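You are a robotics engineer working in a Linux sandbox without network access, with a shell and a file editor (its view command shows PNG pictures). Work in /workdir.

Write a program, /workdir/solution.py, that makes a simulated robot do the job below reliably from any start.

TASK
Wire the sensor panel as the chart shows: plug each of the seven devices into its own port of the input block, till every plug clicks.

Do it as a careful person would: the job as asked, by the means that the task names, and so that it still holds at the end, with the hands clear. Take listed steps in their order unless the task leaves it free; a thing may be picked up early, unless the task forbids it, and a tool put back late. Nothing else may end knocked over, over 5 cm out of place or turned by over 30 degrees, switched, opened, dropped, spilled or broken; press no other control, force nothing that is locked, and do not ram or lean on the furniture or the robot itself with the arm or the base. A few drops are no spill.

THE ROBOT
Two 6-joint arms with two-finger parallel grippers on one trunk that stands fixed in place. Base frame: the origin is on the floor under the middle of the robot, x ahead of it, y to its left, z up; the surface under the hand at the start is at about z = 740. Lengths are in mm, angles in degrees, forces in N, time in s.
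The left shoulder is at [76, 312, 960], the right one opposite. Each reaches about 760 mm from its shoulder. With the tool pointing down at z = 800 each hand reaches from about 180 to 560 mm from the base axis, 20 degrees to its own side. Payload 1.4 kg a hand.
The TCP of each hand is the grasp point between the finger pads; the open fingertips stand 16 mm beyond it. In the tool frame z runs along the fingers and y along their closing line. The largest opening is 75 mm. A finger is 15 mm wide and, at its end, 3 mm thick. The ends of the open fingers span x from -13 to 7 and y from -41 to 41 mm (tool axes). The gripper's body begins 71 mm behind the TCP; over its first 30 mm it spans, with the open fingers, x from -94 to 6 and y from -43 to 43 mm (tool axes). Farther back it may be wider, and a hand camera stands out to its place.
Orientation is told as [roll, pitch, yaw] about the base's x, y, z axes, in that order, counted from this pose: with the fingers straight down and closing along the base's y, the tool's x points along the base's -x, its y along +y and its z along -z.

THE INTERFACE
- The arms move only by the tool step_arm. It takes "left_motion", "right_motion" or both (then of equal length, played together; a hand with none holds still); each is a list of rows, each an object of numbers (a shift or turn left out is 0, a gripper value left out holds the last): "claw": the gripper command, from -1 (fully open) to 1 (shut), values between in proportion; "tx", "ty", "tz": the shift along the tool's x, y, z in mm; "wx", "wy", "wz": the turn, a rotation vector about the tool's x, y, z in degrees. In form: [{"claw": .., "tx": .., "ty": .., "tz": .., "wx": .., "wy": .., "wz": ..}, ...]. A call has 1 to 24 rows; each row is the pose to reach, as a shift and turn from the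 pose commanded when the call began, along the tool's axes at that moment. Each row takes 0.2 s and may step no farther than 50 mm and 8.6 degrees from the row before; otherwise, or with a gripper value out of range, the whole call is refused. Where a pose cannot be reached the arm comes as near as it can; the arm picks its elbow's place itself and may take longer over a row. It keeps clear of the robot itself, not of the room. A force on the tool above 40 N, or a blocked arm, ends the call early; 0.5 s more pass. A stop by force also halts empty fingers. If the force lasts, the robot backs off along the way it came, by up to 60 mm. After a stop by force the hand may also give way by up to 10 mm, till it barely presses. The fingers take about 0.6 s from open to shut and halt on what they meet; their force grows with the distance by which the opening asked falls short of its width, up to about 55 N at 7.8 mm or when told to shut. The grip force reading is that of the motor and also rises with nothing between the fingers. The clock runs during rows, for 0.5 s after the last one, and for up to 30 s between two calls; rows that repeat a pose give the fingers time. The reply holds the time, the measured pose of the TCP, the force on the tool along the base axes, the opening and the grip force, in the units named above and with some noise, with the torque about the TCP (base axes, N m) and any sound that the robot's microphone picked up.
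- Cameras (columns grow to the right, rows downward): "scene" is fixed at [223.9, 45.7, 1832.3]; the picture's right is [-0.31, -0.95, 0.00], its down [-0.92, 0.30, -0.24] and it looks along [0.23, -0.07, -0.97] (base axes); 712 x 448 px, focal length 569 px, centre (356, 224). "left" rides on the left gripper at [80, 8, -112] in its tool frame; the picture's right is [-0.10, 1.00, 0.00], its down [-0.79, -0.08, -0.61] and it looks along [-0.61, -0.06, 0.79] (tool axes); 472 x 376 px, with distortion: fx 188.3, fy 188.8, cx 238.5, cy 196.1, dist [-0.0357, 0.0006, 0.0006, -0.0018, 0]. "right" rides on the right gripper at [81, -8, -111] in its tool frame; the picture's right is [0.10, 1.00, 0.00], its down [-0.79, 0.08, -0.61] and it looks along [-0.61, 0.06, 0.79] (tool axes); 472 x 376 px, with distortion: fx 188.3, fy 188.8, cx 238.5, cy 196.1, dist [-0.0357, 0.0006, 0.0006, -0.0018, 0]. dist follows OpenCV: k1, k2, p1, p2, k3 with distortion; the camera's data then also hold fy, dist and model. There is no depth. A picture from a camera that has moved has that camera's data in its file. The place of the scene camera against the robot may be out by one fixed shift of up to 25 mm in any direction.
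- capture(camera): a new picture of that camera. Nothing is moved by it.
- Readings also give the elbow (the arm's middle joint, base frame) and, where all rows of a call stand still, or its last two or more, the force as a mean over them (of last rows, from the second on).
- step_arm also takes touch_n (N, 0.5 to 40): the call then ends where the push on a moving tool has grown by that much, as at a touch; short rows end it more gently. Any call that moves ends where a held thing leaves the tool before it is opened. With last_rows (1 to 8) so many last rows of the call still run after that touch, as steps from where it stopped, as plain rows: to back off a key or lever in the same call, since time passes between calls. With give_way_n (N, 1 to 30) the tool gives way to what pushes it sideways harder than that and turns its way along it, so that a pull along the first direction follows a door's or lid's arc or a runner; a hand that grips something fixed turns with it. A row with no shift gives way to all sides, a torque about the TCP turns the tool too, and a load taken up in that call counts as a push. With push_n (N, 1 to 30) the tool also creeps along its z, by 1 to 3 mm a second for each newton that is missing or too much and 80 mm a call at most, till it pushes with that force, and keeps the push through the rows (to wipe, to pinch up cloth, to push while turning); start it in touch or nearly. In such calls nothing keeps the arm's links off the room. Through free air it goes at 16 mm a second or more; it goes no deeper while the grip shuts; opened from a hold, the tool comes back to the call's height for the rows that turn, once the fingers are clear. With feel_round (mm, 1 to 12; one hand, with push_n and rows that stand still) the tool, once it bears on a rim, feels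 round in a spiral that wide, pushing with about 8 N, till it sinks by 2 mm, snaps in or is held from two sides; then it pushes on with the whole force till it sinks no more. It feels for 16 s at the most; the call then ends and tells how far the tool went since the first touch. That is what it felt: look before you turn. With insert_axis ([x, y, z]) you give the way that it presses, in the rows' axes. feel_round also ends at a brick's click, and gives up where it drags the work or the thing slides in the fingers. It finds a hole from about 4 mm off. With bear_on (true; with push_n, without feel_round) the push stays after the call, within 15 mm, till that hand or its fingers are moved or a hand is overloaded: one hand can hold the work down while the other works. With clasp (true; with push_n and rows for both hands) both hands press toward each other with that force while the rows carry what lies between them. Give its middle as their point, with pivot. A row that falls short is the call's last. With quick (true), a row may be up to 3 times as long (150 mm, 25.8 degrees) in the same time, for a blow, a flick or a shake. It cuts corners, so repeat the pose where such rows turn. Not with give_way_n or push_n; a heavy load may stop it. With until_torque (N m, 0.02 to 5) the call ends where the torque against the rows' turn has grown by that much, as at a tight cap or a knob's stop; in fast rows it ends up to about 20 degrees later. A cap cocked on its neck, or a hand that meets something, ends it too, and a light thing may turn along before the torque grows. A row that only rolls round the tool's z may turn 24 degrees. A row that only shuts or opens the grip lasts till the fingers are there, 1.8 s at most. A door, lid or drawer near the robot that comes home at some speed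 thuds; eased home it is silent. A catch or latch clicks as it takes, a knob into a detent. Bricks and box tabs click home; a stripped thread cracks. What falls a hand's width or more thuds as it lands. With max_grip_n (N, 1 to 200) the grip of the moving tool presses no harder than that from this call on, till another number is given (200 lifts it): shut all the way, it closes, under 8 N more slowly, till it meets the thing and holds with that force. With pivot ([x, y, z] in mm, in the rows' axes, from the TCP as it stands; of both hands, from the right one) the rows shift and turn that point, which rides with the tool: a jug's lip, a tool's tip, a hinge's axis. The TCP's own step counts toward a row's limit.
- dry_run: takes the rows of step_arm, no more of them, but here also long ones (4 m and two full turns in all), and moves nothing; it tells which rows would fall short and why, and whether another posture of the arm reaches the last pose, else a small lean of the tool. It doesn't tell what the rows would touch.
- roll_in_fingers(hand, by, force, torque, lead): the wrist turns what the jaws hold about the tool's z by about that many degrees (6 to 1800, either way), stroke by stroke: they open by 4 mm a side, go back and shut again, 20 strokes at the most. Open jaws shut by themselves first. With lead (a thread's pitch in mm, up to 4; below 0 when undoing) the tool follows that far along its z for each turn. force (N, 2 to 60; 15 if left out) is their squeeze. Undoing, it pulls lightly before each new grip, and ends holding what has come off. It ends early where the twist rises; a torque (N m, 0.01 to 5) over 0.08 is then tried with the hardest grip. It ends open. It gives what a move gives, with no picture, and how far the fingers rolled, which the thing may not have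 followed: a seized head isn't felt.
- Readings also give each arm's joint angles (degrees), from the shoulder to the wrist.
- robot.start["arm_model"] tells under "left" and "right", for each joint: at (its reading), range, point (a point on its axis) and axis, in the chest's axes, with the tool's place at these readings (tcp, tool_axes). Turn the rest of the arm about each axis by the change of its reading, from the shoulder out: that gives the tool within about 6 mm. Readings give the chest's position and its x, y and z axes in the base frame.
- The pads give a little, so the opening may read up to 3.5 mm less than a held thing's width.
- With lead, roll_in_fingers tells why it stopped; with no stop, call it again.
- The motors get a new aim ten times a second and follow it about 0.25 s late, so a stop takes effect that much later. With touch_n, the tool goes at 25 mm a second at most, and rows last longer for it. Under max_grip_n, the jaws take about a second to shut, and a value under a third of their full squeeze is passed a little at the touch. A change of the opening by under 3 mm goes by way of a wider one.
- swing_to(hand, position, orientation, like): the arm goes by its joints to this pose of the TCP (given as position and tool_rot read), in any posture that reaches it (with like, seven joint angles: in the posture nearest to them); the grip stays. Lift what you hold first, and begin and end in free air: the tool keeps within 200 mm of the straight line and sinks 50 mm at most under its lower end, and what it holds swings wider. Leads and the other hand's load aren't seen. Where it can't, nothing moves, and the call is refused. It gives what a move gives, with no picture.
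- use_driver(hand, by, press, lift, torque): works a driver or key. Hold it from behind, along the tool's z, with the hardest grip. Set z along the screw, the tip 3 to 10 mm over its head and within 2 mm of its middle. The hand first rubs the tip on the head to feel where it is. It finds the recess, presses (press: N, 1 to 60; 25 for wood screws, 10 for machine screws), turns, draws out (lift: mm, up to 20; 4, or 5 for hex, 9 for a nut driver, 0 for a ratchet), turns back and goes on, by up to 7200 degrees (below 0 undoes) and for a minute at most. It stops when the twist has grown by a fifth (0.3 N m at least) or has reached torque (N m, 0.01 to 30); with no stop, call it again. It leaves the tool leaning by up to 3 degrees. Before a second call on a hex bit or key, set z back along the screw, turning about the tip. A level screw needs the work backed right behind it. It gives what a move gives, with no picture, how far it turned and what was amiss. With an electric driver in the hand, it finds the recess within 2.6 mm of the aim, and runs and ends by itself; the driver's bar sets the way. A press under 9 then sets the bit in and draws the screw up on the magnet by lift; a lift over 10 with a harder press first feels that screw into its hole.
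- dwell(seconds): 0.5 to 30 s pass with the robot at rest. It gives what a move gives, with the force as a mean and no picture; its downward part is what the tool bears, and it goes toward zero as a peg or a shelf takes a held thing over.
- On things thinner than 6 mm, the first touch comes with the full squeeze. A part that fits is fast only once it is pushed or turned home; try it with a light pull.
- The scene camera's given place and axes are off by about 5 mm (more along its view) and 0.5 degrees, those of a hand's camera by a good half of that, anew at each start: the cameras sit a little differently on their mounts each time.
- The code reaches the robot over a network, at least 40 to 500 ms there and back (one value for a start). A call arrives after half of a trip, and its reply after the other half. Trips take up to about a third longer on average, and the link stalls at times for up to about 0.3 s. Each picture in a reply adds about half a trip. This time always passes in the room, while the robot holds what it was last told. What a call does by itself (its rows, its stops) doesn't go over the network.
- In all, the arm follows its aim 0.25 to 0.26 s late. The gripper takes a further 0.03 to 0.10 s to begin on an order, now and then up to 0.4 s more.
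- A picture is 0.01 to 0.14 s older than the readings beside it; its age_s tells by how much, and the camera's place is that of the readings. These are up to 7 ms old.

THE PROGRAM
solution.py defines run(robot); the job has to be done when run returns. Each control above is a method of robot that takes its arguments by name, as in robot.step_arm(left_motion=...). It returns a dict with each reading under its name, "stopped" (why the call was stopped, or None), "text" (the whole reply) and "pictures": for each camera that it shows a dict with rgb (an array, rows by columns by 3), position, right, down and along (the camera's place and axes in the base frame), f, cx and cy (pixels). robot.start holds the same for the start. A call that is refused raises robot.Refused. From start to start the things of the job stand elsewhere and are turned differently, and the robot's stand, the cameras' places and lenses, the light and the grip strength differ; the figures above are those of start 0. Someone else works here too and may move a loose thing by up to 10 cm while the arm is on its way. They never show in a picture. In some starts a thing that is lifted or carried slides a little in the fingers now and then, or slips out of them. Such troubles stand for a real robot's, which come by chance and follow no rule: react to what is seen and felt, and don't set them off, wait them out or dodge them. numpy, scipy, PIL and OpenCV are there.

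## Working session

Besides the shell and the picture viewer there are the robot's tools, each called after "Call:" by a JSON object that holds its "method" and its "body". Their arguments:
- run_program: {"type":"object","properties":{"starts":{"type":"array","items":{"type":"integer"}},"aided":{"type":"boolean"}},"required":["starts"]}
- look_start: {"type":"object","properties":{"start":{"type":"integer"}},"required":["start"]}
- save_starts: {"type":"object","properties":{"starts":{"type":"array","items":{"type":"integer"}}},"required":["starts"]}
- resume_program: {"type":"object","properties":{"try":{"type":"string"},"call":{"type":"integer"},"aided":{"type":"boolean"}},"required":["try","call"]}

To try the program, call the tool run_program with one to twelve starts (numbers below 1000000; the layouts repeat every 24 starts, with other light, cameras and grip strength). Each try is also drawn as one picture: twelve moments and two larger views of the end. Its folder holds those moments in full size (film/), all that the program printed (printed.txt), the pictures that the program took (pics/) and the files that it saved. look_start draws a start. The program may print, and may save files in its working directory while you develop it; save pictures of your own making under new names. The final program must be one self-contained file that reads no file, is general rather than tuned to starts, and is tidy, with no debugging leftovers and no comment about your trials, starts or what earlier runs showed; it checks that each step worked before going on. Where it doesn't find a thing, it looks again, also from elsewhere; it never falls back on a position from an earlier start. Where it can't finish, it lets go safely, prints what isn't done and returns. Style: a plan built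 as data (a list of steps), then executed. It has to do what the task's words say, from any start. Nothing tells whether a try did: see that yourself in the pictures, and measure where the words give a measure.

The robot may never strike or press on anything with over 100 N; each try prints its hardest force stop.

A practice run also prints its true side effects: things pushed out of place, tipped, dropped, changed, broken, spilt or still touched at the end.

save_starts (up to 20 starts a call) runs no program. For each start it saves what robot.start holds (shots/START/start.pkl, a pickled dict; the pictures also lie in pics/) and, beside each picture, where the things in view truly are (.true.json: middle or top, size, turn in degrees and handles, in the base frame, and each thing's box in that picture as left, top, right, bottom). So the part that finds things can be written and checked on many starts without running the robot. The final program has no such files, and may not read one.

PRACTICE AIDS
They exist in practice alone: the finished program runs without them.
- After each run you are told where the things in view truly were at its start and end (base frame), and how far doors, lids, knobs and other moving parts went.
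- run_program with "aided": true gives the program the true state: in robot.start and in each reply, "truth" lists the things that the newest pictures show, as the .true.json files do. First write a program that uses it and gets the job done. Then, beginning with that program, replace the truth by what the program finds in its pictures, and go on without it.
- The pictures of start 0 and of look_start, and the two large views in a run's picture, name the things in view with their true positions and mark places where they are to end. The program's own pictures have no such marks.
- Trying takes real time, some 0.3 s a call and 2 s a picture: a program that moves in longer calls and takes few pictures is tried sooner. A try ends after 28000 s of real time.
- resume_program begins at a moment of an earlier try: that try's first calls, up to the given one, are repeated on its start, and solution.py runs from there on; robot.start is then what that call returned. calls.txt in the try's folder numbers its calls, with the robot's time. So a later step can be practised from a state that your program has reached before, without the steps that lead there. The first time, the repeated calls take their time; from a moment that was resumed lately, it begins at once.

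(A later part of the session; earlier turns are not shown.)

View /workdir/start0/pics/000_scene.png

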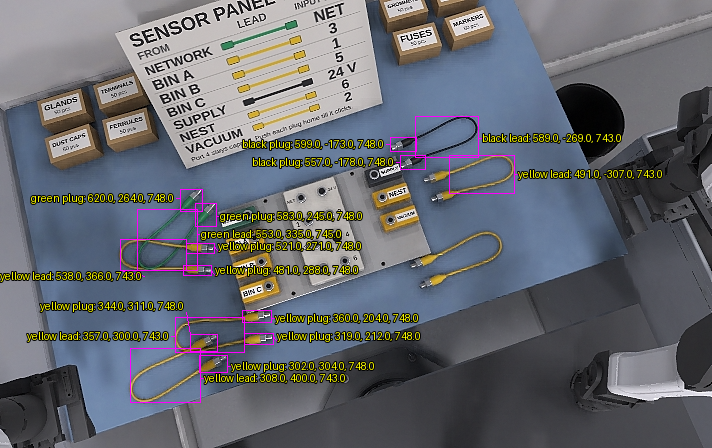

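```bash
cd /workdir && python3 dev/sum.py 019 | cut -c1-220 | head -120; ls runs runs/019; cat tmp/ed.py; cat dev/sum.py dev/tru.py dev/show.py dev/tr.sh; nproc
```

```text
== 019_start1
NETWORK g [85 18 0 32 33] #35 z44 !! a finger stands on something
NETWORK g [125 0 -22 32 33] #53 z-1 b35 d1 s-2 l125 h14/-5/-0.10 !! the plug lies awkwardly
NETWORK g [105 18 0 32 33] #75 z0 b34 d-3 s0 l115 h14/-2/0.13 !! the plug lies awkwardly
NETWORK g [63 0 -10 24] #99 z0 b29 d2 s0 l62 h14/-1/0.27 h14/-0/0.20 y-35 #115(5,4,2)(1,2,2)pp^2 (6,1,-0)(6,1,0)(-9,-1,-3)(7,-0,-0)!! the plug does not click
NETWORK g [59 0 0 32] #198 z2 b29 d0 s6 l58 h14/2/0.31 h15/-1/0.20 y-30 #213(1,1,-3)C^1 OK
NET g [58 8 -10 32] #240 z-0 b32 d2 s-0 l58 h14/0/0.26 h14/-1/0.23 y-25 #251(1,0,-3)C^1 OK
SUPPLY g [59 0 -10 32] #280 z1 b34 d1 s-0 l59 h14/-1/0.58 h14/2/0.27 y20 #296(-0,0,-4)C^0 OK
24 V g [63 -16 28 32] #325 z3 b33 d-4 s-1 l63 h14/4/0.59 h14/-0/0.51 y25 #336(-0,-1,-3)C^1 OK
BIN B g [59 0 -10 32] #363 z1 b34 d1 s0 l59 h14/-1/0.46 h14/-1/0.38 y-20 #379(-0,1,-5)C^0 OK
1 g [63 -8 28 32] #406 z1 b33 d-0 s-3 l63 h14/3/0.38 h14/-1/0.38 y-20 #417(4,0,-2)(4,0,-1)ppC^1 OK
BIN A g [59 0 0 32] #456 z0 b30 d2 s-1 l59 h14/2/0.44 h14/-1/0.32 y-75 #470(-1,0,-4)C^1 OK
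3 g [53 -8 0 32] #499 z0 b32 d1 s4 l52 h15/1/0.30 h15/-12/0.26 y-20 #510(-3,2,-0)ppp^9 (-2,2,-3)ppp^12 (0,1,-4)ppp^9 (1,1,-6)ppp^7 (-8,2,-7)ppp^9 (4,-1,-6)ppp^7 !! the plug does not click
3 g [63 0 0 32] #636 z1 b34 d2 s-2 l63 h14/1/0.31 h14/-1/0.34 y-20 #644(-1,-0,-5)C^1 OK
BIN C g [85 0 0 24 68] #669 z-0 b70 d1 s4 l85 !! the plug lies awkwardly
BIN C g [85 0 0 24 68] #691 z-0 b69 d3 s1 l80 !! the plug lies awkwardly
BIN C g [63 0 10 24] #715 z0 b34 d2 s4 l64 h14/1/0.55 h14/-0/0.33 y-20 #729(-2,0,-5)ppC^1 OK
5 g [56 -16 20 32] #765 z11 !! a finger stands on something
5 g [85 0 0 32 33] #784 z-1 b33 d3 s-1 l85 h14/0/0.33 !! the plug lies awkwardly
5 g [85 0 0 32 33] #808 z-1 b32 d3 s1 l85 h14/-0/0.30 !! the plug lies awkwardly
5 g [63 -8 -28 32] #833 z1 b32 d-1 s-1 l63 h14/4/0.37 h14/-1/0.35 y-20 #842(5,0,-1)(3,-4,2)(6,0,-2)(5,0,-1)(-8,2,-4)ppp^1 (13,1,1)!! the plug does not click
5 g [60 16 10 32] #927 z2 b34 d-2 s3 l60 h14/1/0.32 h14/-0/0.35 y-20 #936(7,-1,-2)(1,-2,-0)ppp^9 (4,-0,-1)(4,-0,-0)(2,-3,2)ppp^1 (11,-0,-3)!! the plug does not click
== 019_start4
NETWORK g [59 0 -10 32] #41 z1 b34 d1 s2 l59 h14/1/0.36 h14/-2/0.24 y-30 #53(4,-2,-1)(-4,1,-4)C^1 OK
NET g [57 8 -20 32] #92 z1 b28 d0 s5 l55 h14/-0/0.32 h14/-2/0.23 y-20 #102(-2,1,-5)ppp^2 (-4,-0,-5)ppp^18 (0,-1,-5)ppp^18 (-0,0,-6)ppp^18 (-9,-1,-10)p^12 (2,-2,-13)ppp^15 !! the plug does not click
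NET !! no plug can be taken
NET g [53 8 28 32] #256 z21 !! a finger stands on something
NET g [105 0 0 32 33] #279 z3 b36 d0 s-6 l91 h14/-0/0.32 !! the plug lies awkwardly
SUPPLY g [63 -8 -20 32] #303 z0 b34 d-0 s-2 l63 h14/5/0.53 h14/0/0.57 y20 #313(-1,0,-2)pC^1 OK
24 V g [59 0 0 32] #344 z1 b33 d1 s2 l58 h14/-0/0.58 h14/-1/0.48 y25 #355(1,1,-5)C^2 OK
BIN B g [59 0 0 32] #384 z2 b34 d-0 s2 l58 h14/0/0.48 h14/-1/0.41 y-20 #397(-1,0,-4)C^1 OK
1 g [63 0 -10 32] #427 z2 b31 d0 s0 l63 h14/2/0.36 h14/-1/0.36 y-20 #438(1,-6,-1)(-2,-3,-1)ppp^16 (1,0,-3)C^1 OK
BIN A g [63 0 -10 32] #490 z5 b31 d-3 s4 l61 h15/0/0.41 h15/-1/0.31 y-65 #504(2,3,1)ppC^0 OK
3 g [57 8 -28 32] #535 z1 b33 d2 s2 l58 h14/6/0.39 h14/-2/0.38 y-20 #543(3,-3,1)(0,-3,1)ppp^1 (-0,1,-7)C^1 OK
BIN C g [59 0 0 32] #600 z2 b33 d-1 s0 l55 h14/0/0.49 h0/-1/0.18 !! the plug is not in the fingers
BIN C g [63 -16 10 32] #629 z2 b28 d-6 s6 l61 h17/-3/0.42 h17/-1/0.35 y-20 #643(-2,-1,-1)ppp^10 (-2,-2,-3)ppp^8 (2,1,-4)ppp^8 (2,-1,-6)ppp^7 (-7,-1,-8)ppp^0 (5,-2,-7)ppp^7 !! the plug does not click
BIN C g [85 0 0 32 33] #771 z1 b31 d1 s1 l98 h14/-0/0.29 !! the plug lies awkwardly
BIN C g [55 0 -10 32] !! the way to the plug is blocked
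BIN C g [59 0 0 32] #811 z3 b34 d-1 s2 l57 h14/0/0.51 !! the way to the socket is blocked
== 019_start5
NETWORK g [63 8 20 32] #38 z-1 b33 d1 s2 l63 h14/-0/0.42 h14/-1/0.24 y-65 #49(1,1,-2)ppp^16 (-1,6,0)(6,5,0)(-1,-0,-3)pC^1 OK
NET g [65 18 0 24 68] #112 z-2 b66 d4 s-0 l43 !! the cable is not in the fingers
NET g [65 18 0 24 68] #134 z1 b64 d-2 s0 l72 !! the plug lies awkwardly
NET g [65 18 0 24 89] #155 z-0 b88 d3 s1 l55 !! the plug lies awkwardly
NET g [65 18 0 24 68] #177 z1 b66 d-1 s-0 l65 !! the plug lies awkwardly
NET g [65 18 0 24 68] #200 z1 b67 d-0 s2 l65 !! the plug lies awkwardly
SUPPLY g [59 0 0 32] #223 z-1 b32 d3 s2 l58 h14/1/0.54 h14/0/0.41 y20 #235(-3,-0,-6)C^1 OK
24 V g [85 -18 0 24 68] #262 z-1 b68 d4 s1 l85 !! the plug lies awkwardly
24 V g [48 0 0 32] #287 z-4 b25 d2 s2 l46 h15/1/0.39 h15/-2/0.47 y20 #297(4,2,1)(-0,1,1)ppp^1 (7,-0,-1)(7,0,-0)(-9,1,-3)ppp^12 (7,0,-1)!! the plug does not click
24 V g [48 0 0 32] #384 z-1 b33 d5 s-1 l48 h14/1/0.50 h14/0/0.51 y20 #394(1,0,-3)C^1 OK
BIN B g [59 0 0 32] #421 z2 b32 d0 s0 l59 h14/0/0.45 h14/-1/0.37 y-20 #436(2,-1,-6)C^0 OK
1 g [85 0 0 32 33] #464 z-1 b32 d3 s-2 l85 h14/0/0.35 !! the plug lies awkwardly
1 g [63 0 0 32] #488 z1 b32 d1 s0 l63 h14/0/0.34 h14/-1/0.36 y-15 #497(0,-0,-6)C^0 OK
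BIN A g [59 0 0 32] #522 z2 b32 d0 s3 l59 h14/0/0.44 h14/-1/0.31 y-75 #538(-0,0,-4)C^0 OK
3 g [56 8 -10 32] #566 z-0 b31 d2 s-1 l56 h14/1/0.37 h14/-0/0.29 y-20 #575(-0,0,-5)C^0 OK
BIN C g [59 8 10 32] #603 z4 b45 d-4 s8 l56 h0/-13/0.20 !! the plug is not in the fingers
BIN C !! no plug can be taken
BIN C g [63 16 -28 32] #636 z3 b32 d-4 s3 l62 h14/3/0.45 h14/-2/0.34 y-20 #649(6,-1,-2)(6,-1,-0)(8,-1,-2)(8,-1,-1)(-4,2,-4)ppp^3 (16,-1,0)!! the plug does not click
BIN C g [56 0 0 32] #724 z-0 b34 d3 s-1 l56 h14/0/0.35 h14/-0/0.30 y-20 #737(2,-1,-4)ppC^-0 OK
5 g [85 0 0 32 33] #768 z-0 b31 d3 s0 l85 h15/-1/0.37 !! the plug lies awkwardly
5 !! no plug can be taken
5 g [59 0 0 32] #822 z8 !! a finger stands on something
5 !! no plug can be taken
== 019_start6
NETWORK g [59 0 10 32] #38 z-0 b33 d3 s-2 l59 h14/-1/0.27 h14/-0/0.22 y-35 #52(-3,-1,-6)C^2 OK
NET g [50 0 0 32] #81 z1 b28 d-1 s5 l48 h15/1/0.28 h15/-1/0.21 y-20 #92(-1,1,-4)C^2 OK
SUPPLY g [59 -8 -10 32] #116 z1 b35 d-2 s2 l59 h15/-1/0.50 h14/-1/0.38 y20 #129(0,-0,-3)C^1 OK
24 V g [85 0 0 32 33] #154 z-1 b33 d3 s2 l75 h14/3/0.43 !! the plug lies awkwardly
24 V g [85 -18 0 32 33] #176 z1 b32 d-3 s-0 l85 h14/1/0.54 !! the plug lies awkwardly
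24 V g [105 -18 0 32 33] #200 z2 b33 d-5 s1 l105 h21/6/-0.05 !! the plug is not in the fingers
24 V g [105 18 0 24 33] #222 z1 b34 d-3 s3 l106 h14/2/0.36 !! the plug lies awkwardly
24 V g [85 -18 0 32 33] #243 z1 b34 d-3 s-2 l85 h14/0/0.52 !! the plug lies awkwardly
BIN B g [59 0 0 32] #269 z2 b33 d-0 s-1 l59 h14/0/0.48 h14/-1/0.32 y-20 #282(0,0,-6)C^1 OK
1 g [63 0 -20 32] #313 z9 !! a finger stands on something
1 g [63 -8 20 32] #335 z1 b36 d-1 s-3 l63 h14/4/0.57 h14/-0/0.43 y-20 #346(2,1,-3)C^1 OK
BIN A g [59 0 0 32] #373 z1 b32 d1 s-2 l58 h14/0/0.46 h14/-1/0.26 y-75 #389(-1,0,-3)C^1 OK
3 g [59 0 10 32] #418 z4 b32 d-1 s2 l58 h14/2/0.34 h14/-1/0.33 y-20 #429(-0,0,-5)C^1 OK
BIN C g [59 0 0 24] #455 z2 b32 d0 s2 l59 h14/0/0.51 h14/-1/0.35 y-20 #471(-1,0,-6)C^0 OK
5 g [63 0 20 32] #500 z1 b36 d2 s-4 l63 h14/2/0.53 h14/-0/0.37 y-20 #511(0,1,-5)C^0 OK
== 019_start7
NETWORK g [59 0 10 32] #38 z-0 b34 d3 s1 l59 h14/2/0.38 h14/-0/0.28 y-30 #52(-3,1,-5)C^2 OK
NET g [85 0 0 32 33] #79 z1 b32 d2 s0 l74 h14/-0/0.37 !! the plug lies awkwardly
NET g [60 0 10 24] #103 z-1 b33 d3 s-1 l60 h14/0/0.26 h14/-0/0.24 y-25 #114(-2,1,-3)C^2 OK
SUPPLY g [59 -8 20 32] #142 z-1 b34 d1 s-3 l59 h14/3/0.60 h14/1/0.55 y20 #156(-1,1,-4)C^1 OK
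24 V g [50 0 0 32] #185 z1 b26 d-2 s-1 l47 h15/-1/0.37 h15/-1/0.58 y20 #196(3,2,0)(0,2,0)ppp^17 (0,-1,-3)C^2 OK
BIN B g [59 0 0 32] #251 z2 b35 d1 s2 l58 h14/1/0.51 h14/-1/0.41 y-20 #265(-0,0,-6)C^1 OK
1 g [63 0 20 32] #292 z1 b32 d1 s-1 l63 h14/1/0.49 h14/-1/0.33 y-20 #303(2,-3,-0)ppp^8 (-6,-1,-3)ppp^8 (1,0,-9)ppp^17 (-3,0,-11)ppp^18 (-8,-2,-9)ppp^16 (4,-0,-9)ppp^14 !! the plug does not click
1 g [61 8 0 32] #430 z4 b36 d-2 s-1 l61 h14/0/0.42 h14/-0/0.41 y-20 #438(0,0,-4)C^1 OK
BIN A g [59 0 0 24] #468 z2 b36 d0 s3 l59 h14/-0/0.55 h14/-1/0.39 y-70 #482(-0,0,-3)C^0 OK
3 g [56 -8 28 32] #510 z-2 b31 d4 s0 l56 h14/4/0.35 h14/-3/0.31 y-20 #521(2,0,-0)ppp^1 (-3,-2,-7)ppp^5 (2,1,-9)ppp^5 (0,1,-10)ppp^7 (-8,-1,-9)ppp^5 (8,-1,-6)ppp^6 !! the plug does not click
3 g [85 0 0 32 33] #645 z1 b36 d2 s2 l85 h14/0/0.44 !! the plug lies awkwardly
3 g [85 0 0 32 33] #670 z0 b35 d2 s1 l85 h14/-0/0.34 !! the plug lies awkwardly
3 g [85 0 0 32 33] #695 z1 b35 d2 s1 l85 h14/-0/0.33 !! the plug lies awkwardly
3 g [85 0 0 32 33] #721 z1 b35 d2 s4 l85 h14/-0/0.34 !! the plug lies awkwardly
BIN C g [85 0 0 24 68] #745 z1 b70 d-4 s-1 l89 !! the plug lies awkwardly
BIN C !! no plug can be taken
BIN C g [125 0 0 24 68] #779 z2 b80 d1 s-3 l123 !! the cable is not in the fingers
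BIN C !! no plug can be taken
BIN C g [125 -18 0 24 68] #812 z-2 b74 d4 s1 l125 !! the cable is not in the fingers
== 019_start8
NETWORK g [59 8 10 32] #42 z0 b34 d-1 s-0 l59 h14/-1/0.47 h14/-1/0.36 y-30 #55(-2,0,-5)C^1 OK
NET g [60 16 -28 32] #84 z11 !! a finger stands on something
NET g [85 0 0 32 33] #103 z-1 b33 d3 s1 l82 h15/1/0.39 !! the plug lies awkwardly
NET g [63 -8 10 32] #130 z2 b32 d-3 s0 l63 h14/1/0.49 h14/-1/0.29 y40 #141(-1,2,1)ppp^12 (-8,0,1)(2,0,0)ppC^1 OK
SUPPLY g [105 -18 0 32 33] #196 z1 b35 d-4 s1 l105 h14/1/0.38 !! the plug lies awkwardly
SUPPLY g [63 -16 -10 32] #222 z-0 b33 d0 s-7 l63 h14/4/0.55 h14/2/0.47 y20 #239(-5,-2,-5)C^1 OK
24 V g [60 -16 28 32] #268 z6 b30 d-6 s-1 l59 h14/5/0.58 h14/7/0.26 y25 #279(-4,2,-13)ppp^15 (-9,2,-13)ppp^18 (-3,1,-16)ppp^1 (-6,-0,-15)ppp^1 (-10,-0,-13)(3,-0,-13)ppp^19 !! the plug does not click
24 V g [85 0 0 32 33] #393 z-2 b31 d4 s1 l100 h14/11/0.42 !! the plug lies awkwardly
24 V g [85 0 0 32 33] #417 z2 b33 d1 s-1 l85 h14/-0/0.52 !! the plug lies awkwardly
24 V g [125 0 22 32 33] #442 z1 b28 d-1 s-0 l125 h14/1/0.11 !! the plug lies awkwardly
24 V g [85 0 0 32 33] #467 z2 b32 d1 s0 l85 h14/1/0.56 !! the plug lies awkwardly
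BIN B g [59 0 10 32] #494 z1 b34 d1 s-2 l58 h15/2/0.54 h14/-1/0.36 y-20 #503(-1,0,-6)C^0 OK
1 g [63 0 0 24] #531 z1 b31 d1 s1 l63 h14/2/0.40 h14/-1/0.39 y-20 #540(0,0,-4)C^-0 OK
BIN A g [63 0 0 32] #566 z0 b34 d2 s-2 l63 h14/-0/0.49 h14/-1/0.32 y-65 #582(-1,0,-5)C^0 OK
3 g [59 0 0 32] #609 z1 b35 d2 s-0 l59 h14/2/0.46 h14/-1/0.37 y-20 #620(-1,0,-6)C^0 OK
BIN C g [59 -8 10 24] #645 z2 b35 d-1 s0 l59 h14/0/0.56 h14/-0/0.45 y-20 #658(-0,1,-5)pC^0 OK
5 g [63 0 10 32] #687 z1 b32 d1 s-0 l63 h14/0/0.51 h14/-1/0.34 y-20 #697(-1,1,-5)C^0 OK
runs:
003_start23
004_start16
005_start15
005_start16
006_start16
007_start16
008_start16
009_start0
009_start1
009_start13
009_start14
009_start21
009_start3
009_start4
009_start5
010_start16
010_start5
011_start16
012_start16
012_start3
013_start16
014_start16
014_start5
015_start16
016_start16
016_start3
016_start5
017_start15
017_start16
018_start0
018_start1
018_start2
018_start3
019_start1
019_start4
019_start5
019_start6
019_start7
019_start8
020_start6
020_start7
020_start8
def sub(f,a,b):
    f='/workdir/src/'+f; s=open(f).read(); assert s.count(a)==1,(f,s.count(a),a); open(f,'w').write(s.replace(a,b))
def cut(f,a,b,new):
    "replace from a up to (not including) b"
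    f='/workdir/src/'+f; s=open(f).read(); assert s.count(a)==1,(f,s.count(a),a); i=s.index(a); j=s.index(b,i+1) if b else len(s); open(f,'w').write(s[:i]+new+s[j:])
# sum.py RUNPREFIX : one line per attempt
import sys,re,glob
def nums(s): return [float(x) for x in re.findall(r'-?\d+\.?\d*(?:e-?\d+)?',s)]
for d in sorted(glob.glob(f'/workdir/runs/{sys.argv[1]}*')):
    print('==',d.split('/')[-1]); line=''; step=''; last=None; rep=0
    def flush(end):
        global line,last,rep
        out=f'{step} {line}{end}'
        if not line and out==last: return
        last=out; print(out); line=''
    for l in open(d+'/trace.txt'):
        m=re.match(r'#(\d+) t\d+ c\d+ +(.*)',l)
        if not m: continue
        c,t=m.groups()
        if t.startswith('=== STEP'):
            if line: flush('OK')
            step=re.findall(r"'([^']*)'",t); step=step[0] if step else ''
        elif t.startswith('SETBACK'): flush('!! '+t[8+len(step)+1:])
        elif t.startswith('chosen'): line+='g'+re.sub(r'[\s.]+',' ',t[6:]).replace('[ ','[').replace(' ]',']')+' '
        elif t.startswith('at grip'): line+=f'#{c} z{nums(t)[-1]:.0f} '
        elif t.startswith('held back'): n=nums(t); line+=f'b{n[0]:.0f} d{n[1]:.0f} s{n[2]:.0f} l{n[3]:.0f} '
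        elif t.startswith('hold gap'):
            n=nums(t)
            if line.count('h')<2: line+=f'h{n[0]:.0f}/{n[1]:.0f}/{n[2]:.2f} '
        elif t.startswith('before'): y=nums(t[t.index('yaw'):]); line+=(f'y{y[0]:.0f} #{c}' if '(' not in line else '')
        elif t.startswith('lowered'): n=nums(t); line+=f'({n[0]:.0f},{n[1]:.0f},{n[2]:.0f})'
        elif t.startswith('pressed'): line+='C' if t.endswith('True') else 'p'
        elif t.startswith('pulled'): line+=f'^{nums(t)[0]:.0f} '
    if line: flush('OK')
exec(open('/workdir/dev/new.py').read())
import re
def rows(run):
    views,scenes=load(run); o=inv(next(iter(scenes.values()))['arm']['base'])[:3,3]
    O=np.array([round((o[0]-25)/50)*50+25.3, round((o[1]+15)/50)*50-15,740]); step=''
    for l in open(f'/workdir/runs/{run}/trace.txt'):
        if '=== STEP plug_in' in l: step=re.findall(r"'([^']*)'",l)[0]
        if 'TRUTH' in l:
            c=int(l.split()[0][1:]); name,side,mine,axis,ty,centre,tilt,yaw,ft=eval(l[l.index('TRUTH')+6:])
            mine,axis,ty=map(np.array,(mine,axis,ty)); e=np.array(centre)-O-mine; deep=np.cross(ty,axis)*-1
            yield dict(c=c,step=step,name=name,e=np.array([e@deep,e@ty,e@axis]),tilt=tilt,mytilt=math.degrees(math.acos(axis[2])),centre=np.array(centre)-O,mine=mine,axis=axis,ty=ty,deep=deep,yaw=yaw)
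if __name__=='__main__':
  for run in sys.argv[1].split(','):
    line=''; n=0
    for r in rows(run):
        if r['name']=='lying':
            if n>1: print(line)
            line=f"{run[-2:]} {r['step']} #{r['c']}"; n=0
        if r['name']=='before' : n+=2
        if n<=2 and r['name'] in ('lying','hold','before','lowered'):
            line+=f" {r['name'][:2]}[{r['e'][0]:.0f},{r['e'][1]:.0f},{r['e'][2]:.0f}|{r['tilt']-r['mytilt']:.0f}]".replace('-0','0')
    if n>1: print(line)
# show.py run scale cols call...   (call may be sN for the survey ending at N)
exec(open('/workdir/dev/new.py').read())
run,s,cols=sys.argv[1],float(sys.argv[2]),int(sys.argv[3])
views,scenes=load(run); ims=[]
for a in sys.argv[4:]:
    sc=scenes[int(a[1:])] if a[0]=='s' else None
    for c in (sc['views'] if sc else [int(a)]):
        v=mkview(views[c]); im=bgr(v,s)
        if im.mean()<70: im=np.clip(im*(70/im.mean()),0,255).astype(np.uint8)
        if sc:
            for i,p in enumerate(sc['plugs']):
                draw_plug(im,v,Plug(*p),s); cv2.putText(im,str(i),tuple((v.project(p[1]+8*p[2])*s).astype(int).tolist()),0,0.45,(255,255,255),1)
            for P in sc['cables']: draw_path(im,v,P,s)
            for P in sc['arches'].values(): draw_path(im,v,P[::2],s,(255,255,0))
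        im=im[:int(300*s)]
        cv2.putText(im,str(c),(4,16),0,0.55,(0,255,255),2); ims.append(im)
cv2.imwrite('/workdir/tmp/a.png',tile(ims,cols))
#!/bin/bash
# tr.sh run from to [extra exclude regex]
awk -v a=$2 -v b=$3 '{n=substr($1,2)+0} n>=a && n<=b' /workdir/runs/$1/trace.txt | grep -v -E "${4:-look |follow|route cost|yaws}" | sed -E -e 's/ t[0-9]+ c[0-9]+//' -e 's/\(the readings are from.*//' -e 's/  +/ /g' -e 's/\[ /[/g' | cut -c1-${W:-200}
2ls: cannot access 'runs/019': No such file or directory
```

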